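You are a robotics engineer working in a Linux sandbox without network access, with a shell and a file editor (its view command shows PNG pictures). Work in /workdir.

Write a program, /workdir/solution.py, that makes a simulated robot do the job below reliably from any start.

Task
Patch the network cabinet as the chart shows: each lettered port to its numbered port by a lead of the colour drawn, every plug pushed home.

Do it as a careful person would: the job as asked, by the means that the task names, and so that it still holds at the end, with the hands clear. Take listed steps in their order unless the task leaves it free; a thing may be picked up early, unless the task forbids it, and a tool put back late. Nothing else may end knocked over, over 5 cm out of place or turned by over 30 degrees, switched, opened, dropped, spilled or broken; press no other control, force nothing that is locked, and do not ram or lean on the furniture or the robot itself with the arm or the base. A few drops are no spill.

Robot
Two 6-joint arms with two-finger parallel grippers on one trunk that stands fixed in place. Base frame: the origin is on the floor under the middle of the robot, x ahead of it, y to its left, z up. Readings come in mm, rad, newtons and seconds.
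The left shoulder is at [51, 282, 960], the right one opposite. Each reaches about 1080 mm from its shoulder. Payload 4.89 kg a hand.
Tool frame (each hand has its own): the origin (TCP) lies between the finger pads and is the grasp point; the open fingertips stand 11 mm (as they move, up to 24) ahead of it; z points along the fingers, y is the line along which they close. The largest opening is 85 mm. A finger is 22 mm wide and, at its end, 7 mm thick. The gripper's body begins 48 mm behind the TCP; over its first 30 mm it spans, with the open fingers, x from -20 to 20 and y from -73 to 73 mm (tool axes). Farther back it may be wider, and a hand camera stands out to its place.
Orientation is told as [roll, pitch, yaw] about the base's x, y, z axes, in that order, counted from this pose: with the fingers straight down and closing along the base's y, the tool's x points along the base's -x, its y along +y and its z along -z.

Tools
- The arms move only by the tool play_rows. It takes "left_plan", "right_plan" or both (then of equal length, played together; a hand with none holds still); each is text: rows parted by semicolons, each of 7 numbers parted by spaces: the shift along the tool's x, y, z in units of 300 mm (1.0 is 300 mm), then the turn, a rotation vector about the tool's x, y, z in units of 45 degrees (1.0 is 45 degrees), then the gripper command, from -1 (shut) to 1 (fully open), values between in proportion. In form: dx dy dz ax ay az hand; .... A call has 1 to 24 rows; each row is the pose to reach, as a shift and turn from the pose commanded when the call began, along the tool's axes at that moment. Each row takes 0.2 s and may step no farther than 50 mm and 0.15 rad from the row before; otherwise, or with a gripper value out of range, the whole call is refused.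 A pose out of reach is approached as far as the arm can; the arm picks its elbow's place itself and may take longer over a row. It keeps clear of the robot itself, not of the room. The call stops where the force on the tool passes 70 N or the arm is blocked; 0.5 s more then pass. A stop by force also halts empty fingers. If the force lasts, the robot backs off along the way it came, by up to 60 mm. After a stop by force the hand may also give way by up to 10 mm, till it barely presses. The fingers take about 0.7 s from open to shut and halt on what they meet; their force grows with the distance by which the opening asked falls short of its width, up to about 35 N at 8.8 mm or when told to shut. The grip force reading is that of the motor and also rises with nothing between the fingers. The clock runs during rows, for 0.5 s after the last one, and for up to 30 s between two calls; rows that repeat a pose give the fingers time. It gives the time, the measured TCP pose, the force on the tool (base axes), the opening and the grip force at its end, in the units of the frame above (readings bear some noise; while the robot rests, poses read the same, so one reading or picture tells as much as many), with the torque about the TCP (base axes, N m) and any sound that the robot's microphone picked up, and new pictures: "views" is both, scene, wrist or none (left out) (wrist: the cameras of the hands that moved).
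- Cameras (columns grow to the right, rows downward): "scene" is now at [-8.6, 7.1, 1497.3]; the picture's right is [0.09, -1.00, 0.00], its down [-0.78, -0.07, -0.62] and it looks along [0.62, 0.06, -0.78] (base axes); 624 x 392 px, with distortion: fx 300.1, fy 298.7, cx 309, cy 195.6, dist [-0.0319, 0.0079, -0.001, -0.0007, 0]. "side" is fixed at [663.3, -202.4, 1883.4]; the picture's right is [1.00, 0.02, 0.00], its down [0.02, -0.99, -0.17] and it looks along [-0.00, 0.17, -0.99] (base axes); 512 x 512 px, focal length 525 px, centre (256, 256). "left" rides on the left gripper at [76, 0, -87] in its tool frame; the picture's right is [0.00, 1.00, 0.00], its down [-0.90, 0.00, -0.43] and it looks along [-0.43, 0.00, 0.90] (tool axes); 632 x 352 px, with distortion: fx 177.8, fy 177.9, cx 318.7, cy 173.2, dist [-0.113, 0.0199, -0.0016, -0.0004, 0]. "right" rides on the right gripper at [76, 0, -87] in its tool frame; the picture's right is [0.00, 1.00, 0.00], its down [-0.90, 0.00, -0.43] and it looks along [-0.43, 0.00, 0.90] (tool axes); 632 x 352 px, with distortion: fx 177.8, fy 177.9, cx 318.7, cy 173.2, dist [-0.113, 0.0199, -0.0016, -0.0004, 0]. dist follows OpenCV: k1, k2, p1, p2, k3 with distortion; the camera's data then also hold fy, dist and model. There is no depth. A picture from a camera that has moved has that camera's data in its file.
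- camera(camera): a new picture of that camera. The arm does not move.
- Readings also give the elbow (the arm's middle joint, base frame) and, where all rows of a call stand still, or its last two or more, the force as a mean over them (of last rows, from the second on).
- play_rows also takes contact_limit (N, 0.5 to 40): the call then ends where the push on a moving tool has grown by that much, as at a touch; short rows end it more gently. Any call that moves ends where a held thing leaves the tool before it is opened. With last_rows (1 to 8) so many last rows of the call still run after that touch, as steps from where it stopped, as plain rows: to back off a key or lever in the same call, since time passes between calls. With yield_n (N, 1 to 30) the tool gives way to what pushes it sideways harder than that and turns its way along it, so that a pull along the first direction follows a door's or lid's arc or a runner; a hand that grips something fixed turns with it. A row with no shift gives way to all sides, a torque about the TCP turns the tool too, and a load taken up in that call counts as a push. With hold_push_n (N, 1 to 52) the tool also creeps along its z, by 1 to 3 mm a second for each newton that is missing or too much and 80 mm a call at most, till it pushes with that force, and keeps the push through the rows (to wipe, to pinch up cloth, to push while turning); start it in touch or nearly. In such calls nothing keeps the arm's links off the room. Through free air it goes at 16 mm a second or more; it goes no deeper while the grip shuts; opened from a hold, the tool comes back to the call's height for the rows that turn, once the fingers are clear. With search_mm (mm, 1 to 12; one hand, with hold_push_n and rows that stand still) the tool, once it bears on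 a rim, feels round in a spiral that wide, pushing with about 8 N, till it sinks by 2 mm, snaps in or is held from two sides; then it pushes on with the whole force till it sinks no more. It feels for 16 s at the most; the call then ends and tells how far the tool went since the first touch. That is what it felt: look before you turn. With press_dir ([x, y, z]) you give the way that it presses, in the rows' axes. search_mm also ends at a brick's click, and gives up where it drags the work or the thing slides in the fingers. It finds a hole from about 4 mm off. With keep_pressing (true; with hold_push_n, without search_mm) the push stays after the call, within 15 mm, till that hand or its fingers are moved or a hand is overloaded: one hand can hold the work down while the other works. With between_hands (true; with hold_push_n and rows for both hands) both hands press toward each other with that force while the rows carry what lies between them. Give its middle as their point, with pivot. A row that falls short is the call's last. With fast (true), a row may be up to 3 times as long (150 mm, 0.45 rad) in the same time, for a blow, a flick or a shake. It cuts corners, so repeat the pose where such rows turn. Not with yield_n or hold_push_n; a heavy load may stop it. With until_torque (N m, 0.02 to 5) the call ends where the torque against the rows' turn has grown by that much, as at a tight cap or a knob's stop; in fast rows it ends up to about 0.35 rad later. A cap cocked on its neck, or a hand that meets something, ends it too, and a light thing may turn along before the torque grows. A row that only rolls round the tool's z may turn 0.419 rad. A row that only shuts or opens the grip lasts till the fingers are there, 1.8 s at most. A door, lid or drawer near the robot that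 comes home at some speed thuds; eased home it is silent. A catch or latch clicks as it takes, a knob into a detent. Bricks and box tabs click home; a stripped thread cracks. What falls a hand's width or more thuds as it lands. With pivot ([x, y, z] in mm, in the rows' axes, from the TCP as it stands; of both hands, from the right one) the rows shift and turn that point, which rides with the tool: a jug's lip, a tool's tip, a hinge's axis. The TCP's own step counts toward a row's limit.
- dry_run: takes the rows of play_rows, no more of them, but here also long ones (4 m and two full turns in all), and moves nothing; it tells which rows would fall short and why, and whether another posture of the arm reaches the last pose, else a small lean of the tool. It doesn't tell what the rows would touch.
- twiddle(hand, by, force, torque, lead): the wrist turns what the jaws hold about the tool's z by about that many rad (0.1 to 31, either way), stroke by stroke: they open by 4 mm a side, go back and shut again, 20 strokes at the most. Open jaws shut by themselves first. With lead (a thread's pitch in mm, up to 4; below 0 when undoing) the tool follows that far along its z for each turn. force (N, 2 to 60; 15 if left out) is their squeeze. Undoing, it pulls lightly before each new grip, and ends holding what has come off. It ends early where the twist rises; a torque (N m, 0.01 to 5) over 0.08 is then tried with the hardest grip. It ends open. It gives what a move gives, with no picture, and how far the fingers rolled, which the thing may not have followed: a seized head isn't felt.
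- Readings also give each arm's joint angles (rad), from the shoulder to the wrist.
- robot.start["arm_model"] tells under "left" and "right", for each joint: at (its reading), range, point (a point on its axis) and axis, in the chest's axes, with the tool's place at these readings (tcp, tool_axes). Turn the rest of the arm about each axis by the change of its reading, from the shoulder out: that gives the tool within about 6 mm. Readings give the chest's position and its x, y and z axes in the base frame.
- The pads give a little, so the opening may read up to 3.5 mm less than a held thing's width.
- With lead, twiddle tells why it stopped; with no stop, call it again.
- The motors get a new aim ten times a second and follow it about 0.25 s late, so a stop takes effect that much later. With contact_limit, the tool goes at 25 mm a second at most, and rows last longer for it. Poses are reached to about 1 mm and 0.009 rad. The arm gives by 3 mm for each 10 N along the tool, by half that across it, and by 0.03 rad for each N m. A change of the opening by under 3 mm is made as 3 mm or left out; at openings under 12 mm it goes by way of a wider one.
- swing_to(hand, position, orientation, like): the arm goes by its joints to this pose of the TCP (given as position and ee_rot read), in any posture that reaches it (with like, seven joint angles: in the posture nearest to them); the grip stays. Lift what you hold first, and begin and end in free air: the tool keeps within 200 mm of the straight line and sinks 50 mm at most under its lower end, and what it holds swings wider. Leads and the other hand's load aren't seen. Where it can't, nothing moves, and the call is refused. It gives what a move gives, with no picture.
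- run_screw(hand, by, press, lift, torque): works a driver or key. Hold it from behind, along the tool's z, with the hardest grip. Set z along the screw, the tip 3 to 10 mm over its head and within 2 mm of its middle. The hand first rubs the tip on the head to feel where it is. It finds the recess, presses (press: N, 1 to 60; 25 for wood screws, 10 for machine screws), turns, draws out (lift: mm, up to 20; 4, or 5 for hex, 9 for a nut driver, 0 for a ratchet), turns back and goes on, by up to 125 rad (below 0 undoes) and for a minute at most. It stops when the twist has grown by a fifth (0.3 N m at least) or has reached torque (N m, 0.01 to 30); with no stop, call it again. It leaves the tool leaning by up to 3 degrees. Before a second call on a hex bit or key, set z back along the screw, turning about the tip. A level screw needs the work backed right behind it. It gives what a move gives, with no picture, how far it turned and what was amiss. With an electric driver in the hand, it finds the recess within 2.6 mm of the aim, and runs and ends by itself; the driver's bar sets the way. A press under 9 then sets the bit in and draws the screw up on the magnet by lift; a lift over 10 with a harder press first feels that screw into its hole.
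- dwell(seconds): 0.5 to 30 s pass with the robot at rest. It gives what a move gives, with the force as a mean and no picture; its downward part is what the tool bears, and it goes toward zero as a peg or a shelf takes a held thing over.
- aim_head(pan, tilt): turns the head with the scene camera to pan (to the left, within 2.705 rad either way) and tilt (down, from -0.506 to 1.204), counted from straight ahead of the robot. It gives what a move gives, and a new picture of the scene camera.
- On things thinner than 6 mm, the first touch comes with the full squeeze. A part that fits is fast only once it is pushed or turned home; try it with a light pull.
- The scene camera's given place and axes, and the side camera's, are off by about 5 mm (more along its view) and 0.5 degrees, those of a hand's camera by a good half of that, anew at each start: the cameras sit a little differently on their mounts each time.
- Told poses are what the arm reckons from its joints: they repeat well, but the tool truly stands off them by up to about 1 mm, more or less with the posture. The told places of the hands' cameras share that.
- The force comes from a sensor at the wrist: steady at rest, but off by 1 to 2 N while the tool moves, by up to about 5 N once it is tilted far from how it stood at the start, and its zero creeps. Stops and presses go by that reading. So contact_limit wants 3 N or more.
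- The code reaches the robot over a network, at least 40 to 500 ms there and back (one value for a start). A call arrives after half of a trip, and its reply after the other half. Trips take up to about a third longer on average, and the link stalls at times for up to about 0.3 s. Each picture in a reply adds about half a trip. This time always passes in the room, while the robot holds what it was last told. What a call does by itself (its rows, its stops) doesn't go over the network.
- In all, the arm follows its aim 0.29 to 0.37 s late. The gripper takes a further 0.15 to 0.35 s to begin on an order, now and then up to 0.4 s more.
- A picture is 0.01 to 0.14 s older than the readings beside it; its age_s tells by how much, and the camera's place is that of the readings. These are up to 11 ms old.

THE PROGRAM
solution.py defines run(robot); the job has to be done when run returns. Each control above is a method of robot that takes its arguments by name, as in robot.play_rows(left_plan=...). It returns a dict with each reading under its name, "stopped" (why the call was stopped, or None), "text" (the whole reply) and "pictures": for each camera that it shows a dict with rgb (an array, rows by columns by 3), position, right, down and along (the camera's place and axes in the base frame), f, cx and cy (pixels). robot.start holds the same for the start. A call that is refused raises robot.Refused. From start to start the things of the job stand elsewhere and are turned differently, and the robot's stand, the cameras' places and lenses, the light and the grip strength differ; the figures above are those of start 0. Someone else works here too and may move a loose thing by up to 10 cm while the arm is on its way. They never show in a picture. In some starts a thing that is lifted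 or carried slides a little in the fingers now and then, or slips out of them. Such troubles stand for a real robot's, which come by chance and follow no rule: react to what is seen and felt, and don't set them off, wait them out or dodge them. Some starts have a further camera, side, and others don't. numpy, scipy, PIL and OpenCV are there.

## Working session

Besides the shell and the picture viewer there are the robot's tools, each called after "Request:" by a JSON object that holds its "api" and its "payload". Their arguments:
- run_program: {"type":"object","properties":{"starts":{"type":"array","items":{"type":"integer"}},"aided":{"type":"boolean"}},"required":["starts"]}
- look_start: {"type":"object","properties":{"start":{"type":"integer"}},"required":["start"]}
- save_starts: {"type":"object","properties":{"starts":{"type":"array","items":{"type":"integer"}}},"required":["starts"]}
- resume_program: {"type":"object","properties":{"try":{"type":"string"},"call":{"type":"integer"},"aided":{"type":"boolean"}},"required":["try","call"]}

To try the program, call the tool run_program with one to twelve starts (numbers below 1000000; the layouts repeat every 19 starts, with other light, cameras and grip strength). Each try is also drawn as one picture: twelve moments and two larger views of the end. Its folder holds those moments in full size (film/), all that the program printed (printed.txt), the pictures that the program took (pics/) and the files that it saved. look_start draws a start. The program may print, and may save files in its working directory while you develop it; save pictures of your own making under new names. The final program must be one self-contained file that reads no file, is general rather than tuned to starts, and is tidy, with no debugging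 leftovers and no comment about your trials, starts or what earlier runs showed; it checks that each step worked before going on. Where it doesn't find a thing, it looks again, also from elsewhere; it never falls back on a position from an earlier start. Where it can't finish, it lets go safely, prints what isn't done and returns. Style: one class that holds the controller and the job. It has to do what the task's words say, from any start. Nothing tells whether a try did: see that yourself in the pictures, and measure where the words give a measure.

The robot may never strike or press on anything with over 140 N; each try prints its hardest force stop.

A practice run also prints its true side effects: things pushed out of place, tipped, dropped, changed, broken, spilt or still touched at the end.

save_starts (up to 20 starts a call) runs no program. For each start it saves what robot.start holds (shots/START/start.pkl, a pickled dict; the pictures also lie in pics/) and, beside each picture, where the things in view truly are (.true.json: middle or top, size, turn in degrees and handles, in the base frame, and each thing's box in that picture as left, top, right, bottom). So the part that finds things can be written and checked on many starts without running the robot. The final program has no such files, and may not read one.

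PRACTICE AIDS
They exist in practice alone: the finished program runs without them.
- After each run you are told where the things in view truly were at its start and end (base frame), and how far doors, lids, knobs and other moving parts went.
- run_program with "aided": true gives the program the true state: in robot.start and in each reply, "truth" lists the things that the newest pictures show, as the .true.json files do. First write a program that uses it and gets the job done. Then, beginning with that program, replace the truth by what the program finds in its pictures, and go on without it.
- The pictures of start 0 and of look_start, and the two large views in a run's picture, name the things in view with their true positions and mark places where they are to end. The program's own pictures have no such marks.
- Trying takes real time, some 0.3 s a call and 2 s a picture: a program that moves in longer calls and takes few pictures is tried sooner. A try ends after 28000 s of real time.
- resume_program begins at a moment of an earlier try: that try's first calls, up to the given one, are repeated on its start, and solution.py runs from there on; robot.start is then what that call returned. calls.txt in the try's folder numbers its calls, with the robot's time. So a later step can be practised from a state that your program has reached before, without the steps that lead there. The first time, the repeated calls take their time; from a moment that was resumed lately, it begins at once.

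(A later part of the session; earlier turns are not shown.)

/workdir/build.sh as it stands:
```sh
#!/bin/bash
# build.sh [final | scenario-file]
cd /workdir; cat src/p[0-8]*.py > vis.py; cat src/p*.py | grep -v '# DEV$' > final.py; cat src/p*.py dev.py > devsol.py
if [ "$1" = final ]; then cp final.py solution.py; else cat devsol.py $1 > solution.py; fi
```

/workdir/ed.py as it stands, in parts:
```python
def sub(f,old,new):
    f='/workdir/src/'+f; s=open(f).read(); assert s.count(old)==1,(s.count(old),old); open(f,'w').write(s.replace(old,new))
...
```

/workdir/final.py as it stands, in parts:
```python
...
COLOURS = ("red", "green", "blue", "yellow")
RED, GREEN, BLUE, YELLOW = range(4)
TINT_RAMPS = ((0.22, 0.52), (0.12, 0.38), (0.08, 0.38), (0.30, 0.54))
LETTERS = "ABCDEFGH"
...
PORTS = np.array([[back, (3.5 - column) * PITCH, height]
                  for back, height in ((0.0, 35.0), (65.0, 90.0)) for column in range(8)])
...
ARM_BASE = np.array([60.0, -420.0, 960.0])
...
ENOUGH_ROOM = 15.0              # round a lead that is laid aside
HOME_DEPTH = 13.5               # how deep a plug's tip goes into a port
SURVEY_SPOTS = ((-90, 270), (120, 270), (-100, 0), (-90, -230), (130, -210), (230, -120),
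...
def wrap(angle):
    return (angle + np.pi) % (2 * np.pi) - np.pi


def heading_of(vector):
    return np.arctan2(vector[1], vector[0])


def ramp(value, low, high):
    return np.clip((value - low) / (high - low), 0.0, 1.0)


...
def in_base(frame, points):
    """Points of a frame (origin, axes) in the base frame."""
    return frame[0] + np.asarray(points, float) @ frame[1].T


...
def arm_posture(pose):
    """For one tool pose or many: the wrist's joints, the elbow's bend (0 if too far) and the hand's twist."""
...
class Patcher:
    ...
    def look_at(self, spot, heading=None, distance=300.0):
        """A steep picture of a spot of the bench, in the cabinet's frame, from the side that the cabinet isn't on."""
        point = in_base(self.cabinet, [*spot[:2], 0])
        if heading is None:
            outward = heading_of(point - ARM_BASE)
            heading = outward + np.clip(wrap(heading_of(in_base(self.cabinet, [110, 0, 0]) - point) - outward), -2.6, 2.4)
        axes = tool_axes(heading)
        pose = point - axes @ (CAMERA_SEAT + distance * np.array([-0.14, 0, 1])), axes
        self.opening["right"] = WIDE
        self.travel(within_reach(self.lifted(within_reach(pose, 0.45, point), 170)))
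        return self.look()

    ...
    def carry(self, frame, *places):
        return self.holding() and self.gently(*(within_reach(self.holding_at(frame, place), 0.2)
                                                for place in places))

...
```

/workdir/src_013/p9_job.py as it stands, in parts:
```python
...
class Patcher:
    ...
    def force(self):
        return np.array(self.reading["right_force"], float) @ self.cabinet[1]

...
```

```bash
cd /workdir && sed -n 940,1230p solution.py
```

```text
        return [plug for plug in find_plugs(view, self.cabinet, colour)
                if not behind(view, self.cabinet, plug.pose[0], seated)]

    def all_plugs_in(self, view):
        return [plug for colour in range(len(COLOURS)) for plug in self.plugs_in(view, colour)]

    def survey(self, colours):
        """Look over the bench till it has shown a lead for each of the colours."""
        seen, needed = [], 2 * np.bincount(colours, minlength=len(COLOURS))
        for count, spot in enumerate(SURVEY_SPOTS):
            seen += self.all_plugs_in(self.look_at(spot))
            self.loose = confirmed(seen)
            if count >= 4 and all(sum(plug.colour == colour for plug in self.loose) >= number
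                                  for colour, number in enumerate(needed)):
                break

    def look_beside(self, link, back, beside):
        """A picture of the bench in front of the cabinet, on the free side of a link's lower port."""
        return self.look_at((back, PORTS[link.lower, 1] + beside * link.side), self.facing(), 270.0)

    def update_loose(self, seen, views, covered):
        """Enter newly seen plugs, and strike out those of the covered ones that the pictures don't show."""
        gone = [plug for plug in covered if not any(shows_boot(view, plug.colour, plug.pose) for view in views)]
        gone += [plug for plug, new in product(self.loose, seen)
                 if plug.colour == new.colour and np.linalg.norm(plug.pose[0] - new.pose[0]) < 18]
        self.loose = seen + without(self.loose, gone)

    def inspect(self, link):
        """Bring the cabinet and the plugs round a link's landing zone up to date."""
        views = [self.look_beside(link, -100, beside) for beside in (150, 50)]
        self.check_cabinet(views[1])
        self.update_loose(confirmed([plug for view in views for plug in self.all_plugs_in(view)]), views,
                          [plug for plug in self.loose if zone_depth(self.local(plug), link) > -10])

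    def tries_near(self, point, within):
        return sum(np.linalg.norm(point - place) < within for place in self.tried)

    def waiting(self):
        return [link for link in self.links if link.lower not in self.filled and link.upper not in self.filled]

    def ranked_plugs(self, link):
        """The loose plugs of a link's colour, the best to use for it first."""
        def cost(plug):
            grip = next(self.grips(plug), None)
            return (leeway(self.local(plug), links) + (grip.cost if grip else 5.0)
                    + self.tries_near(plug.pose[0], 25))

        links = [link] + without(self.waiting(), [link])
        return sorted((plug for plug in self.loose if plug.colour == link.colour), key=cost)

    def best_end(self, plug, side):
        """Look at a plug's lead and choose the end to lift it by, with the other end on that side."""
        def cost(end):
            grip = next(self.grips(end), None)
            return ((8 * crowding([view], end.pose, grip) + 2 * grip.cost if grip else 8) + 4 * (1 - end.score)
                    + 3 * (end.side == -side or not (grip and grip.direct)) + 5 * (end is not nearest and end is not nearest.mate)
                    + 1.5 * self.tries_near(end.pose[0], 25) - 5 * bool(way_out(self.cabinet, end.pose, LEG)))

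        place, axes = plug.pose
        view = self.look_at(in_frame(self.cabinet, place - 70 * axes[:, 0]))
        found = [end for end in self.plugs_in(view, plug.colour) if np.linalg.norm(end.pose[0] - place) < 140]
        self.loose = without(self.loose, [plug])
        self.update_loose(found, [view], [other for other in self.loose if other.colour == plug.colour
                                          and np.linalg.norm(other.pose[0] - place) < 135])
        for end in found:
            others = [other for other in found if other is not end]
            arrivals, end.side = follow_cable(view, self.cabinet, end.colour, end.pose, others)
            end.mate = others[np.argmax(arrivals)] if others else None
            beside = in_frame(end.pose, end.mate.pose[0])[1] if others and max(arrivals) > -20 else 0
            if abs(beside) > 20:
                end.side = np.sign(beside)
        nearest = min(found, key=lambda end: np.linalg.norm(end.pose[0] - place) - 50 * end.score, default=None)
        return min(found, key=cost, default=None)

    def mate_in(self, view, link, port):
        """The plug in a picture at the other end of the lead that runs to a port."""
        plugs = [plug for plug in self.plugs_in(view, link.colour)
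                 if np.linalg.norm(self.local(plug) - PORTS[port]) < 380]
        arrivals, _ = follow_cable(view, self.cabinet, link.colour, self.seated_plug(port), plugs)
        costs = [min(-arrival, 30) + np.linalg.norm(plug.pose[0] - link.landed) / 10 + 20 * (1 - plug.score)
                 + 40 * any(same_plug(plug, other) for other in self.loose) for plug, arrival in zip(plugs, arrivals)]
        return plugs[np.argmin(costs)] if plugs and min(costs) < 48 else None

    def find_mate(self, link, port):
        for count, spot in enumerate(((-100, 70), (-100, 190), (-190, 120), (-60, -30), (0, 180), (-170, -60))):
            view = self.look_beside(link, *spot)
            if count == 0:
                self.check_cabinet(view)
            mate = self.mate_in(view, link, port)
            if mate:
                return mate
        return None

    def mate_is_clear(self, view, link):
        """Whether the other plug of the held lead has come to lie on the free side, easy to grip."""
        for plug in self.plugs_in(view, link.colour):
            x, y, _ = self.local(plug)
            beside = (y - PORTS[link.lower, 1]) * link.side
            grip = x < -15 and 60 < beside < 240 and plan_grip(self.cabinet, plug.pose)
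            usual = beside > 78 and plug.pose[1][:, 0] @ self.cabinet[1][:, 0] > 0.5
            if (grip and (usual or link.landings > 2) and crowding([view], plug.pose, grip) < 0.18
                    and not any(same_plug(plug, other) for other in self.loose)):
                link.landed = plug.pose[0]
                return True
        return False

    # ------------------------------------------------------------ gripping

    def grips(self, plug):
        return filter(None, (plan_grip(self.cabinet, plug.pose, along, plug.roll) for along in GRIP_PLACES))

    def pose_over(self, plug):
        """The nearest pose over a plug, facing its way, that is within reach and clear of the cabinet."""
        place, axes = plug.pose[0], tool_axes(heading_of(plug.pose[1][:, 0]), 0.15)
        for distance in range(80, 250, 15):
            pose = untwisted(within_reach((in_base(plug.pose, [-9, 0, distance]), axes), 0.25, place), 2.8)
            if clearance(self.cabinet, pose) > 12:
                break
        return pose

    def examine(self, plug):
        """Look at a plug from beside and from over it.  Gives it with its exact pose, and the pictures."""
        def exposure(pose):
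            x, y, _ = in_frame(self.cabinet, pose[0])
            return x - 0.5 * abs(y) + 0.1 * self.height(pose)

        above = self.pose_over(plug)
        sides = [raised(nudged(above, [0, side, 0]), rise) for side in (-80, 80) for rise in (25, 70, 115)]
        sides = [side for side in sides if way_is_free(self.cabinet, side, above, 11)]
        self.opening["right"] = SNUG + 5
        self.travel(min(sides, key=exposure, default=raised(above, 40)))
        views = [self.look()]
        self.move(above, contact_limit=10)
        views.append(self.look())
        seen = [other for view in views for other in self.plugs_in(view, plug.colour) if same_plug(plug, other, 22)]
        if not seen:
            return None, views
        close = min(seen, key=lambda other: np.linalg.norm(other.pose[0] - plug.pose[0]) - 300 * other.weight)
        close.pose, close.roll = fit_lying_plug(views, plug.colour, close.pose)
        if self.height(close.pose) < 8.5 and abs(close.pose[1][2, 0]) < 0.09:
            close.pose = (np.r_[close.pose[0][:2], self.cabinet[0][2] + 6],
                          turn("z", heading_of(close.pose[1][:, 0])))
        return close, views

    def take(self, plug):
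        """Grip a plug where the fingers have room.  True if it is held so that it can go into a port."""
        def cost(grip):
            return (10 * crowding(views, close.pose, grip) + grip.cost + 0.2 * GRIP_PLACES.index(grip.along)
                    + (not grip.direct) + 1.5 * self.tries_near(in_base(close.pose, [grip.along, 0, 0]), 4))

        close, views = self.examine(plug)
        grip = close and min(self.grips(close), key=cost, default=None)
        if not grip:
            self.tried += [plug.pose[0]] * 3
            return False
        self.opening["right"] = grip.opening
        if not way_is_free(self.cabinet, self.aim["right"], backed_off(grip.pose, 60), 4):
            self.travel(backed_off(grip.pose, 60))
        if self.move(backed_off(grip.pose, 60), backed_off(grip.pose, 25), step=20, contact_limit=10):
            self.move(backed_off(grip.pose, 15), grip.pose, step=5, contact_limit=6)
        middle = in_base(close.pose, [grip.along, 0, 0])
        short = in_frame(self.pose(), grip.pose[0])[2]
        if short < 6:
            self.set_opening(0)
        tool, width = self.pose(), self.reading["right_gripper_width"]
        nose = close.pose[1][:, 0] @ tool[1]
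        axes = turn("y", np.clip(np.arctan2(nose[2], -nose[0]), -0.1, 0.45) - np.pi)
        self.held = in_frame(tool, middle) * [1, 0, 1] - grip.along * axes[:, 0], axes
        self.on_side = abs(grip.along) < 15 and (11 < width < 12.7 or 17.6 < width < 19 and abs(close.roll) > 0.3)
        caught = way_out(self.cabinet, close.pose, [0, NOSE[1, 0]])
        if not (1 < width < 17 or self.on_side):
            self.tried.append(middle)
            self.let_go()
        elif caught:
            self.gently((tool[0] + 15 * caught[1] + UP, tool[1]))
        return self.holding() and grip.direct and 13 < width < 15 and short < 3.5

    def holding(self):
        return self.held is not None and self.reading["right_gripper_width"] > 1

    def held_pose(self):
        tool = self.pose()
        return in_base(tool, self.held[0]), tool[1] @ self.held[1]

    def grip_has_kept(self, view, colour):
        """False if a picture clearly shows that the held plug has slid or tipped in the fingers."""
        expected = self.held_pose()
        found, misfit = fit_plug([view], colour, expected, [3, 1, 0.01, 0.001, 0.2, 0.001])
        ahead, aside, _ = in_frame(expected, found[0])
        tilt = found[1][:, 0] @ expected[1][:, 2]
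        if misfit < 0.55 or not self.asides:
            self.asides.append(aside)
        slid, tipped = abs(ahead) > 3.5, abs(tilt) > 0.17
        return not (slid and tipped if misfit > 0.45 else slid or tipped)

    def let_go(self):
        """Open round the held plug and draw the fingers away from it."""
        self.held = None
        self.set_opening(max(24, self.reading["right_gripper_width"] + 6))
        self.move(backed_off(self.aim["right"], 40), step=15)
        self.rise()

    # ------------------------------------------------------------ carrying and laying leads

    def holding_at(self, frame, place):
        """The tool pose that has the held plug's boot at a place of a frame, along its axes."""
        axes = frame[1] @ self.held[1].T
        return in_base(frame, place) - axes @ self.held[0], axes

    def gently(self, *waypoints):
        """Move with the held plug; False if it catches or is lost."""
        return self.move(*waypoints, step=25, contact_limit=8) and self.holding()

    def carry(self, frame, *places):
        return self.holding() and self.gently(*(within_reach(self.holding_at(frame, place), 0.2)
                                                for place in places))

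    def free_cable(self, plug):
        """Where the held lead's cable is pinched under the cabinet's edge, ease it up and out."""
        caught, (position, axes) = way_out(self.cabinet, plug.pose, LEG), self.aim["right"]
        if caught and not self.move(within_reach((position + 70 * UP, axes), 0.2), step=10, contact_limit=6):
            over = position + 0.7 * (caught[0] - plug.pose[0]) + 50 * caught[1]
            self.move(*(within_reach((over + rise * UP, axes), 0.2) for rise in (70, 130)), step=10, contact_limit=18)

    def lift_lead(self):
        """Lift the held lead till it hangs free.  If it catches on a loop, draw it aside and let go."""
        start = self.aim["right"]
        if self.gently(*route(self.lifted(start, 150), self.lifted(start, CARRY_HEIGHT))):
            return True
        self.snags += 1
        x, y, _ = in_frame(self.cabinet, start[0])
        beside = y - PORTS[list(self.filled), 1]
        if self.holding() and x < 30 and any(abs(beside) < 240) and self.snags % 4:
            position, axes = raised(start, 45 - self.height(start))
            self.move((position, axes), step=25, contact_limit=20)
            self.gently(within_reach((position + 70 * np.sign(beside.mean()) * self.cabinet[1][:, 1], axes)))
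            self.put_down()
        return False

    def bring_lead(self, site):
        """Bring the held lead over a site on the bench, and lower it with its other plug beside it."""
        if not (self.holding() and self.lift_lead()):
            return False
        self.move(*route(self.aim["right"], self.holding_at(site, LAYING_PATH[0])), step=30)
        return self.carry(site, *LAYING_PATH[1:])

    def tip_over(self):
        """Roll the hand so far that a plug that is held on its side falls flat, and let go."""
        upright, place = self.aim["right"], in_frame(self.cabinet, self.held_pose()[0])
        origin = in_base(self.cabinet, [*place[:2], 38])
        poses = [self.holding_at((origin, self.cabinet[1] @ turn("zy", [heading, -1.1])), [0, 0, 0])
                 for heading in (-np.pi / 2, np.pi / 2)]
        poses = sorted((pose for pose in poses if reaches(pose) and clearance(self.cabinet, pose) > 10),
                       key=lambda pose: angle_between(pose, upright))
        if poses:
            self.move(self.lifted(upright, 60), poses[self.tips % len(poses)], contact_limit=12)
            self.tips += 1
            self.let_go()
            self.move(self.lifted(self.aim["right"], 150), self.lifted(upright, 200))

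    def put_down(self):
        """Lower the held plug straight down till it rests on something, and let go."""
        if self.holding() and self.on_side:
            self.tip_over()
        if self.holding():
            self.move(raised(self.aim["right"], min(FINGERTIP + 4 - self.height(self.aim["right"]), 0)),
                      step=10, contact_limit=5)
        self.let_go()

    def lay_lead(self, plug, site):
        """Lay the held lead on a site with its plugs apart, and note where it lies."""
        if self.bring_lead(site) or self.bring_lead(site):
            for other in self.plugs_in(self.look(), plug.colour)[::-1]:
                x, y, _ = in_frame(site, other.pose[0])
                if abs(x) < 80 and 15 < abs(y) < 100 and other.score > 0.6:
                    plug.side = np.sign(y)
            self.carry(site, [0, -(25 + 0.5 * abs(self.held[0][0])) * plug.side, 40])
        self.leave_lead(plug)

    def leave_lead(self, plug):
        if self.holding():
            place, axes = self.held_pose()
            plug.pose = np.r_[place[:2], self.cabinet[0][2] + 6], turn("z", heading_of(axes[:, 0]))
        self.tried = [place for place in self.tried if np.linalg.norm(place - plug.pose[0]) > 100]
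        self.loose += [plug, SimpleNamespace(**{**vars(plug), "pose": nudged(plug.pose, [0, 60 * plug.side, 0])})]
        self.put_down()

    def pick_up(self, plug):
        """Take a loose lead by a plug.  True if that is held so that it can go into a port."""
        ready = self.take(plug)
        if self.holding():
```

```bash
cd /workdir && sed -n 1230,1480p solution.py; cat dev.py; grep -n '# DEV$' src/*.py | cut -c1-170
```

```text
        if self.holding():
            self.loose = without(self.loose, [plug, plug.mate])
            self.free_cable(plug)
        return ready

    def easy_to_grip(self, site, side):
        """Whether both plugs of a lead that is laid on a site can be gripped for a port."""
        axes = tool_axes(heading_of(site[1][:, 0]), 0.15)
        poses = [(in_base(site, [0, beside * side, FINGERTIP]), axes) for beside in (-30, 45)]
        return all(reaches(pose, 0.4) and abs(arm_posture(pose).twist) < MAX_TWIST - 0.4
                   and clearance(self.cabinet, pose) > 15 for pose in poses)

    def rooms_at(self, places, headings, plug, links):
        """The room that a plug's lead would have at each place and heading; 0 where it can't lie.

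        Cable may cross cable if need be, but all plugs have to stay clear.
        """
        def gaps(points, taken):
            return KDTree(np.vstack(taken + loops + [self.cabinet[0]])).query(points)[0].min(-1)

        cable, ends, sweep = (placed(grid(alongs, np.linspace(-25, 40, 4) * plug.side, [0]), places, headings)
                              for alongs in (np.arange(-150, -30, 15), [-20, 0, 25], [-55, LAYING_PATH[0][0]]))
        others = [other.pose for other in without(self.loose, [plug, plug.mate])]
        leads = [in_base(pose, grid(np.arange(-160, 26, 10), [0], [0])) for pose in others]
        loops = [in_base(self.cabinet, grid(np.arange(-140, 1, 20), PORTS[port, 1] + np.arange(-60, 61, 20), [0]))
                 for port in self.filled]
        inside = -(sweep[..., :2] @ self.bench[:, :2].T + self.bench[:, 2]).max((-2, -1))
        rooms = np.min([gaps(ends, leads) - 10, gaps(cable, [lead[-5:] for lead in leads]) - 10,
                        0.7 * gaps(cable, leads) + ENOUGH_ROOM, 0.7 * inside + ENOUGH_ROOM], 0)
        rooms = np.clip(rooms, 1, 50) * (inside >= 0) * (gaps_to_cabinet(self.cabinet, cable).min(-1) > 30)
        for link in links:
            rooms *= zone_depth(in_frame(self.cabinet, ends), link).max(-1) < 0
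        return rooms

    def free_site(self, plug, links=()):
        """The roomiest site for a plug's lead outside the links' landing zones, and the room on it."""
        places = in_base(self.cabinet, grid(np.arange(-200, 140, 15), np.arange(-315, 316, 15), [0]))
        headings = self.facing() + np.linspace(-np.pi / 2, np.pi / 2, 5)
        rooms = self.rooms_at(places, headings, plug, links)
        merits = rooms * (1 - np.linalg.norm(places - ARM_BASE, axis=1, keepdims=True) / 4000)
        for i, j in sorted(np.argwhere(rooms), key=lambda index: -merits[tuple(index)]):
            site = places[i], turn("z", headings[j])
            if self.easy_to_grip(site, plug.side):
                return site, rooms[i, j]
        return nudged(self.cabinet, [-65, 0, 0]), 0.0

    def parking_site(self, plug, link):
        """A site where a plug's lead is out of the way till its turn comes, or at least for one link; or None."""
        before = list(takewhile(lambda other: other.colour != plug.colour, without(self.waiting(), [link])))
        sites = (self.free_site(plug, [link] + links) for links in (before, []))
        return next((site for site, room in sites if room >= ENOUGH_ROOM), None)

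    def clear_zone(self, link):
        """Move the leads that lie in a link's landing zone away, all but the one that it will use."""
        for _ in range(3):
            self.inspect(link)
            blocking = [plug for plug in without(self.loose, self.ranked_plugs(link)[:2])
                        if zone_depth(self.local(plug), link) > -25 * bool(link.landings)
                        and self.tries_near(plug.pose[0], 25) < 2]
            blocking.sort(key=lambda plug: -zone_depth(self.local(plug), link))
            plug = blocking and self.best_end(blocking[0], 0)
            site = plug and self.parking_site(plug, link)
            if not site:
                return
            self.pick_up(plug)
            if self.holding():
                self.lay_lead(plug, site)

    # ------------------------------------------------------------ plugging in

    def port_pose(self, port, shift):
        """The tool pose that has the held plug's tip at a port's mouth, plus a shift."""
        return self.holding_at(self.cabinet, PORTS[port] + shift - [NOSE[1, 0], 0, 0])

    def tip_offset(self, port):
        return in_frame(self.cabinet, in_base(self.held_pose(), [NOSE[1, 0], 0, 0])) - PORTS[port]

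    def straighten(self, port, force, moment):
        """Correct the held plug's direction by the moment with which it binds in a port's mouth."""
        mouth = PORTS[port] + [3, 0, 0]
        moment = moment + np.cross(in_frame(self.cabinet, self.pose()[0]) - mouth, force) / 1000
        pivot = in_frame(self.held_pose(), in_base(self.cabinet, mouth))
        self.held = nudged(nudged(self.held, [*pivot, 0, *np.clip(-0.15 * moment[1:], -0.02, 0.02)]), -pivot)

    def push(self, port, shift, rest):
        """Push the held plug on in small steps, giving way where it binds.  True once it snaps home."""
        shift = np.array(shift, float)
        for _ in range(45):
            self.move(self.port_pose(port, shift), step=3, pressing=True)
            if not self.holding():
                return self.snapped()
            (force, moment), tip = self.load() - rest, self.tip_offset(port)
            on_rim = -force[0] > 10 and tip[0] < 3
            if self.snapped() or on_rim or -force[0] > 32 or tip[0] > HOME_DEPTH + (6 if -force[0] < 22 else 1):
                break
            shift += [np.interp(-force[0], [3, 11, 15, 20], [3.0, 1.5, 0.5, 0.3]), *np.clip(0.15 * force[1:], -0.5, 0.5)]
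            if -force[0] > 12:
                self.straighten(port, force, moment)
        return self.snapped()

    def plug_in(self, port):
        """Put the held plug, which is just in front of a port, home in it; else draw it back."""
        aside = -np.clip(np.median(self.asides[-5:]), -2.5, 2.5)
        if self.move(self.port_pose(port, [-6, aside, 0]), step=8, contact_limit=10) and self.holding():
            self.play([self.aim["right"]] * 4)
            rest = self.load()
            if self.push(port, [-2, aside, 0], rest):
                return True
            if self.holding() and -4 < self.tip_offset(port)[0] < 4:
                self.move(self.port_pose(port, [-2, aside, 0]))
                self.play([self.aim["right"]] * 2, hold_push_n=10, search_mm=5, press_dir=self.held[1][:, 0].tolist())
                self.aim["right"] = self.pose()
                if self.snapped() or (self.holding() and self.tip_offset(port)[0] > 3
                                      and self.push(port, self.tip_offset(port), rest)):
                    return True
        if self.holding():
            self.move(self.port_pose(port, self.tip_offset(port) * [0, 1, 1] - [25, 0, 0]), step=5)
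        return False

    def seat(self, port, colour):
        """Plug the held plug in, and let go of it if it went home."""
        if not self.plug_in(port):
            return False
        self.filled[port] = colour
        if self.holding():
            self.move(self.port_pose(port, self.tip_offset(port)))
        self.let_go()
        return True

    # ------------------------------------------------------------ the job

    def beside(self, link, back, distance):
        """A site on the bench that faces the cabinet, so far to the free side of a link's lower port."""
        edge = max([PORTS[link.lower, 1] * link.side] + [PORTS[port, 1] * link.side - PITCH for port in self.filled])
        return in_base(self.cabinet, [back, (edge + distance) * link.side, 0]), self.cabinet[1]

    def clear_spot(self, link, view):
        """The site for a half patched lead's free plug on which a picture shows the least."""
        patch, taken = grid(np.arange(-50, 36, 2), np.arange(-26, 27, 2), [4]), litter(view)
        sites = [self.beside(link, back, distance) for distance in (130, 155, 105) for back in (-70, -50, -100)]
        shares = [sample(taken, project(view, in_base(site, patch)), 0.2).mean() for site in sites]
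        return sites[np.argmin(shares + 0.002 * np.arange(len(sites)))]

    def choose_plug(self, link):
        for attempt in range(5):
            if attempt == 3 or not self.ranked_plugs(link):
                self.survey([other.colour for other in self.waiting()])
            ranked = self.ranked_plugs(link)
            plug = ranked and self.best_end(ranked[0], link.side)
            if plug or not ranked:
                return plug
        return None

    def start_lead(self, link):
        """One go at putting a lead's first plug into the lower port."""
        self.clear_zone(link)
        plug = self.choose_plug(link)
        ready = plug and self.pick_up(plug)
        if not self.holding():
            return
        site = self.beside(link, -55, (75, 90, 75, 110)[link.landings % 4])
        link.landed = in_base(site, [0, 35 * link.side, 0])
        if ready and plug.side == link.side and self.bring_lead(site):
            if self.carry(site, [5, 0, PORTS[link.lower, 2]]) and self.carry(self.cabinet, PORTS[link.lower] - [47, 0, 0]):
                link.landings += 1
                view = self.look()
                kept, clear = self.grip_has_kept(view, link.colour), self.mate_is_clear(view, link)
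                if (kept or link.landings > 2) and (clear or link.landings > 4) and self.seat(link.lower, link.colour):
                    return
            self.carry(site, [0, 0, 45], [0, 45 * link.side, 60])
        self.lay_lead(plug, self.free_site(plug)[0])

    def finish_lead(self, link, attempt):
        """One go at putting the free plug of a half patched lead into its port."""
        done, port = (link.lower, link.upper) if link.lower in self.filled else (link.upper, link.lower)
        plug = self.find_mate(link, done)
        ready = plug and self.take(plug)
        if not self.holding():
            return
        start = self.aim["right"]
        free = self.gently(within_reach(self.lifted(start, 150)))
        if (free and ready and self.carry(self.cabinet, [*PORTS[port, :2] - [70, 0], 145], PORTS[port] - [47, 0, 0])
                and (self.grip_has_kept(self.look(), link.colour) or attempt > 2) and self.seat(port, link.colour)):
            return
        site = self.clear_spot(link, plug.view)
        link.landed = site[0]
        if not free:
            self.move(raised(start, 20), step=25, contact_limit=20)
        elif self.gently(within_reach(self.lifted(self.aim["right"], 160))):
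            self.carry(site, [0, 0, 140])
        self.carry(site, [0, 0, 30])
        self.put_down()

    def is_done(self, link):
        return link.lower in self.filled and link.upper in self.filled

    def patch(self, link):
        for _ in range(12):
            if any(link is other for other in self.waiting()):
                self.start_lead(link)
        for attempt in range(8):
            if (link.lower in self.filled) != (link.upper in self.filled):
                self.finish_lead(link, attempt)

    def check_plugs(self):
        """Strike out the ports that the pictures show to be open after all."""
        views = self.face_views(self.cabinet, list(self.filled))
        gaping = [spot_ports(view, self.cabinet, list(self.filled), 3) for view in views]
        for port in list(self.filled):
            if (sum(port in spots for spots in gaping) > 1
                    and sum(self.shows_plug(view, port) for view in views) < len(views) - 1):
                del self.filled[port]

    def prepare(self):
        """Read the chart, find the cabinet and the leads, and settle the order of work."""
        chart = self.learn_chart()
        if not chart:
            raise RuntimeError("the chart could not be read")
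        pictures = self.robot.start["pictures"]
        if not self.locate_cabinet([make_view(pictures[name]) for name in ("scene", "right", "left")]):
            raise RuntimeError("the cabinet could not be found")
        self.survey([colour for _, _, colour in chart])
        known = [in_base(plug.pose, grid([-130 if self.local(plug)[0] < 0 else -80, 25], [0], [0]))
                 for plug in self.loose]
        known.append(in_base(self.cabinet, grid([-121, PANEL_BOX[1, 0]], PANEL_BOX[:, 1], [0])))
        self.bench = ConvexHull(np.vstack(known)[:, :2]).equations
        self.links = plan_links(chart, [(plug.colour, self.local(plug)) for plug in self.loose])

    def work(self):
        try:
            self.prepare()
            for _ in range(2):
                for link in self.links:
                    self.patch(link)
                if self.filled:
                    self.check_plugs()
                if all(map(self.is_done, self.links)):
                    break
            self.withdraw()
        except RuntimeError as reason:
            print(f"Not done: {reason}.")
        for link in self.links:
            if not self.is_done(link):
                print(f"Not done: {LETTERS[link.upper - 8]} to {link.lower + 1} ({COLOURS[link.colour]}).")


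def run(robot):
    Patcher(robot).work()
import pickle
np.set_printoptions(precision=2,suppress=True,linewidth=250,legacy='1.25')
_L=[]; _N={}
def log(*a):
    if not _L: _L.append(open('log.txt','w'))
    print(*a,file=_L[0],flush=True)
def dump(f,x): pickle.dump(x,open(f,'wb'))
def picname(c='right'):
    _N[c]=_N.get(c,0)+1; return f'#{_N[c]}'
src/p9_job.py:50:        if self.reading.get("heard") and not self.snapped(): log('  heard', self.reading["heard"])  # DEV
src/p9_job.py:53:            log('  !! stop', str(self.reading["stopped"]).split('): ')[-1][:48], 'at', self.cabinet and in_frame(self.cabinet, measured[0]).round(), 'off
src/p9_job.py:73:        _v = self.robot.camera(camera="right"); log('  pic', picname(), in_frame(self.cabinet, self.pose()[0]).round()); return make_view(_v["pictures"][
src/p9_job.py:91:            log('  hooked')  # DEV
src/p9_job.py:127:            log('chart', picname('scene'), pan, tilt, chart is not None, readings[0] is not None, self.pose("left")[0], self.reading["left_joint angles"
src/p9_job.py:156:        log('cabinet', fit and (in_frame(self.cabinet, fit[0][0]), round(heading_of(fit[0][1][:, 0]) - self.facing(), 3), fit[1][:3]))  # DEV
src/p9_job.py:159:            dump('cab.pkl', fit)  # DEV
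src/p9_job.py:189:        log('  track', agreeing, 'of', len(ports), 'plugs', plugs, slide[:2])  # DEV
src/p9_job.py:218:        log('survey', count + 1, np.bincount([p.colour for p in self.loose], minlength=4), sorted((p.colour, *self.local(p)[:2].round().astype(int).toli
src/p9_job.py:258:            log('  cand', self.local(end)[:2].round(), round(end.score, 2), 'side', end.side, grip and (grip.direct, round(grip.cost, 2), round(crowding
src/p9_job.py:274:            if abs(beside) > 20 and np.sign(beside) != end.side: log('  crossed', round(beside), round(max(arrivals)))  # DEV
src/p9_job.py:287:        log('  mates', [(self.local(p)[:2].round().tolist(), round(heading_of(self.cabinet[1].T @ p.pose[1][:, 0]), 2), round(p.score, 2), round(max(a, 
src/p9_job.py:306:            if plug.score > .6 and abs(y - PORTS[link.lower, 1]) > 12: log('  landed', round(x), round(beside), round(heading_of(self.cabinet[1].T @ plu
src/p9_job.py:344:            log('  not there')  # DEV
src/p9_job.py:348:        log('  fit', self.local(close).round(1), Rotation.from_matrix(self.cabinet[1].T @ close.pose[1]).as_euler('xyz')[1:], 'roll', round(close.roll, 
src/p9_job.py:379:        log('  grip', width, 'along', grip.along, 'skew', grip.skew, self.held[0].round(1), round(nose[2], 2), grip.direct, 'short', round(short, 1), 'c
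src/p9_job.py:401:        log('  inhand', np.array([ahead, aside]), 'tilt', round(tilt, 3), round(misfit, 2))  # DEV
src/p9_job.py:433:            log('  pinched')  # DEV
src/p9_job.py:446:            log('  snag')  # DEV
src/p9_job.py:468:        log('  tip', len(poses), self.tips)  # DEV
src/p9_job.py:486:        log('  stage', plug.side, in_frame(self.cabinet, site[0])[:2].round(), round(wrap(heading_of(site[1][:, 0]) - self.facing()), 1))  # DEV
src/p9_job.py:492:                    log('  mate', round(x), round(y))  # DEV
src/p9_job.py:566:            log('  zone', [(p.colour, *self.local(p)[:2].round().tolist()) for p in blocking])  # DEV
src/p9_job.py:572:            log('PARK', COLOURS[plug.colour], in_frame(self.cabinet, site[0]).round(), self.reading["t"])  # DEV
src/p9_job.py:596:        _l = []; _h = self.held[1]  # DEV
src/p9_job.py:602:            _l.append(f'{tip[0]:.0f}:{-force[0]:.0f}')  # DEV
src/p9_job.py:609:        log('  push', ' '.join(_l), tip.round(1), force.round(), Rotation.from_matrix(_h.T @ self.held[1]).as_rotvec()[1:], self.snapped())  # DEV
src/p9_job.py:624:                log('  search', self.holding() and self.tip_offset(port).round(1), self.reading.get("heard"))  # DEV
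src/p9_job.py:712:                if self.reading['t'] > 3300: raise RuntimeError('dev time')  # DEV
src/p9_job.py:713:                log('LOWER', link.lower, COLOURS[link.colour], link.side, self.reading["t"])  # DEV
src/p9_job.py:717:                log('UPPER', link.upper, self.reading["t"])  # DEV
src/p9_job.py:724:        log('check', [sum(self.shows_plug(v, p) for v in views) for p in sorted(self.filled)], [list(g) for g in gaping])  # DEV
src/p9_job.py:738:        self.robot.aim_head(pan=0.0, tilt=0.85)  # DEV
src/p9_job.py:745:        log('plan', [(l.lower, l.side) for l in self.links])  # DEV
src/p9_job.py:763:        print(len(self.filled), self.reading["t"])  # DEV
```

```bash
cd /workdir && awk 'length>120{print FILENAME": "FNR": "length": "$0}' final.py; python3 - <<'E'
import ast,re
s=open('final.py').read(); t=ast.parse(s)
names=[]
for n in t.body:
    if isinstance(n,ast.Assign):
        for x in n.targets:
            names+= [e.id for e in ast.walk(x) if isinstance(e,ast.Name)]
    elif isinstance(n,(ast.FunctionDef,)): names.append(n.name)
    elif isinstance(n,ast.ClassDef): names+=[m.name for m in n.body if isinstance(m,ast.FunctionDef)]
    elif isinstance(n,(ast.Import,ast.ImportFrom)): names+=[a.asname or a.name for a in n.names]
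for n in names:
    c=len(re.findall(r'\b'+n+r'\b',s))
    if c<2: print('unused',n)
for f in ast.walk(t):
    if isinstance(f,ast.FunctionDef):
        st={e.id for e in ast.walk(f) if isinstance(e,ast.Name) and isinstance(e.ctx,ast.Store)}|{a.arg for a in f.args.args}
        ld={e.id for e in ast.walk(f) if isinstance(e,ast.Name) and isinstance(e.ctx,ast.Load)}
        u=st-ld-{'_','self'}
        if u: print(f.name,u)
E
```

```text
final.py: 698: 122:     costs = (abs(skews) * (0.5 + 2.5 * abs(leans) if by_cable else 1) + 0.7 * abs(slants - 0.15) + 3 * abs(rolls - follow)
final.py: 848: 122:             heading = outward + np.clip(wrap(heading_of(in_base(self.cabinet, [110, 0, 0]) - point) - outward), -2.6, 2.4)
final.py: 995: 130:                     + 3 * (end.side == -side or not (grip and grip.direct)) + 5 * (end is not nearest and end is not nearest.mate)
final.py: 1325: 121:             shift += [np.interp(-force[0], [3, 11, 15, 20], [3.0, 1.5, 0.5, 0.3]), *np.clip(0.15 * force[1:], -0.5, 0.5)]
final.py: 1393: 123:             if self.carry(site, [5, 0, PORTS[link.lower, 2]]) and self.carry(self.cabinet, PORTS[link.lower] - [47, 0, 0]):
unused RED
unused GREEN
unused YELLOW
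unused __init__
unused run
```

```bash
cd /workdir && cp -r src src_v7pre && python3 - <<'E'
from ed import *
import re
sub('p0_head.py','RED, GREEN, BLUE, YELLOW = range(4)\n','BLUE = COLOURS.index("blue")\n')
sub('p6_arm.py','''    costs = (abs(skews) * (0.5 + 2.5 * abs(leans) if by_cable else 1) + 0.7 * abs(slants - 0.15) + 3 * abs(rolls - follow)
             + 0.6 * ~direct + 0.2 * ramp(arm_posture((positions, axes)).bend, 0.3, 0.2))''',
'''    costs = (abs(skews) * (0.5 + 2.5 * abs(leans) if by_cable else 1) + 0.7 * abs(slants - 0.15)
             + 3 * abs(rolls - follow) + 0.6 * ~direct + 0.2 * ramp(arm_posture((positions, axes)).bend, 0.3, 0.2))''')
sub(J,'''            outward = heading_of(point - ARM_BASE)
            heading = outward + np.clip(wrap(heading_of(in_base(self.cabinet, [110, 0, 0]) - point) - outward), -2.6, 2.4)''',
'''            outward, inward = heading_of(point - ARM_BASE), heading_of(in_base(self.cabinet, [110, 0, 0]) - point)
            heading = outward + np.clip(wrap(inward - outward), -2.6, 2.4)''')
sub(J,'''                    + 3 * (end.side == -side or not (grip and grip.direct)) + 5 * (end is not nearest and end is not nearest.mate)
''','''                    + 3 * (end.side == -side or not (grip and grip.direct))
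                    + 5 * (end is not nearest and end is not nearest.mate)
''')
sub(J,'''            shift += [np.interp(-force[0], [3, 11, 15, 20], [3.0, 1.5, 0.5, 0.3]), *np.clip(0.15 * force[1:], -0.5, 0.5)]
''','''            shift[0] += np.interp(-force[0], [3, 11, 15, 20], [3.0, 1.5, 0.5, 0.3])
            shift[1:] += np.clip(0.15 * force[1:], -0.5, 0.5)
''')
sub(J,'''            if self.carry(site, [5, 0, PORTS[link.lower, 2]]) and self.carry(self.cabinet, PORTS[link.lower] - [47, 0, 0]):
''','''            mouth = PORTS[link.lower]
            if self.carry(site, [5, 0, mouth[2]]) and self.carry(self.cabinet, mouth - STAND_OFF):
''')
sub(J,"PORTS[port] - [47, 0, 0])","PORTS[port] - STAND_OFF)")
sub('p0_head.py','''HOME_DEPTH = 13.5 ''','''STAND_OFF = (47.0, 0.0, 0.0)    # from a held plug's boot to its port, at the last look
HOME_DEPTH = 13.5 ''')
import glob
fs=sorted(glob.glob('src/p*.py'))
for i,f in enumerate(fs):
    s=open(f).read().strip('\n')+'\n'
    if i: s='\n\n'+s
    open(f,'w').write(s)
E
./build.sh final; awk 'length>120{print FILENAME": "FNR": "length": "$0}' final.py; grep -n -B3 -A2 '^# -----' final.py | head -80; grep -n "RED\b\|GREEN\b\|YELLOW\b" *.py | grep -v "^final\|^solution\|^vis\|^devsol" | head; tail -25 src/p9_job.py
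```

```text
63-LINE_TOP, LINE_FOOT = 0.085, 0.455
64-
65-
66:# ---------------------------------------------------------------- geometry and pictures
67-
68-def turn(axis, angle):
--
189-    return origins[:, None, None] + np.einsum("hij,pj->hpi", turn("z", headings[:, None]), points)
190-
191-
192:# ---------------------------------------------------------------- the chart
193-
194-def rows_of_eight(view):
--
256-    return best
257-
258-
259:# ---------------------------------------------------------------- the cabinet
260-
261-def find_cabinet(views, bench):
--
372-    return slid(fit.x), np.sum(np.linalg.norm(port_misses(view, slid(fit.x), spots), axis=1) < 1.5)
373-
374-
375:# ---------------------------------------------------------------- plugs and cables
376-
377-def behind(view, cabinet, points, boxes=(SWITCH_BOX, PANEL_BOX)):
--
562-    return arrivals, side
563-
564-
565:# ---------------------------------------------------------------- the arm
566-
567-def arm_posture(pose):
--
705-    return None
706-
707-
708:# ---------------------------------------------------------------- the order of work
709-
710-def zone_depth(places, link):
--
745-    return min(map(ordered, product((-1, 1), repeat=len(chart))), key=clutter)
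746-
747-
748:# ---------------------------------------------------------------- the controller and the job
749-
750-class Patcher:
ex.py:43:    for n,(colour,lo,hi,side) in enumerate(((RED,3,12,-1),(GREEN,4,11,-1),(BLUE,2,8,1))):
scen_far.py:11:        far = [p for p in j.loose if p.colour == RED and j.local(p)[1] < 0]
scen_pin.py:9:    p = min(j.plugs_in(j.look_at((-30, -160)), GREEN), key=lambda p: np.hypot(*(j.local(p)[:2] - [-55, -91])))
scen_pin.py:29:        for q in j.plugs_in(j.look_at((-100, -20)), GREEN)[:2]: j.examine(q)
t14.py:8:        if p.colour==RED and j.local(p)[1]<0 and p.score>.5 and j.local(p)[0]<320:
t15.py:15:    P=[p for p in find_plugs(v,cab,RED) if in_frame(cab,p.pose[0])[1]<0 and in_frame(cab,p.pose[0])[0]<300 and in_frame(cab,p.pose[0])[1]>-380]
        self.bench = ConvexHull(np.vstack(known)[:, :2]).equations
        self.links = plan_links(chart, [(plug.colour, self.local(plug)) for plug in self.loose])
        log('plan', [(l.lower, l.side) for l in self.links])  # DEV

    def work(self):
        try:
            self.prepare()
            for _ in range(2):
                for link in self.links:
                    self.patch(link)
                if self.filled:
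                    self.check_plugs()
                if all(map(self.is_done, self.links)):
                    break
            self.withdraw()
        except RuntimeError as reason:
            print(f"Not done: {reason}.")
        for link in self.links:
            if not self.is_done(link):
                print(f"Not done: {LETTERS[link.upper - 8]} to {link.lower + 1} ({COLOURS[link.colour]}).")
        print(len(self.filled), self.reading["t"])  # DEV


def run(robot):
    Patcher(robot).work()
```

```bash
cd /workdir && ./build.sh && python3 -c "import solution" && rm -rf src_022 && cp -r src src_022
```

```text
(no output)
```

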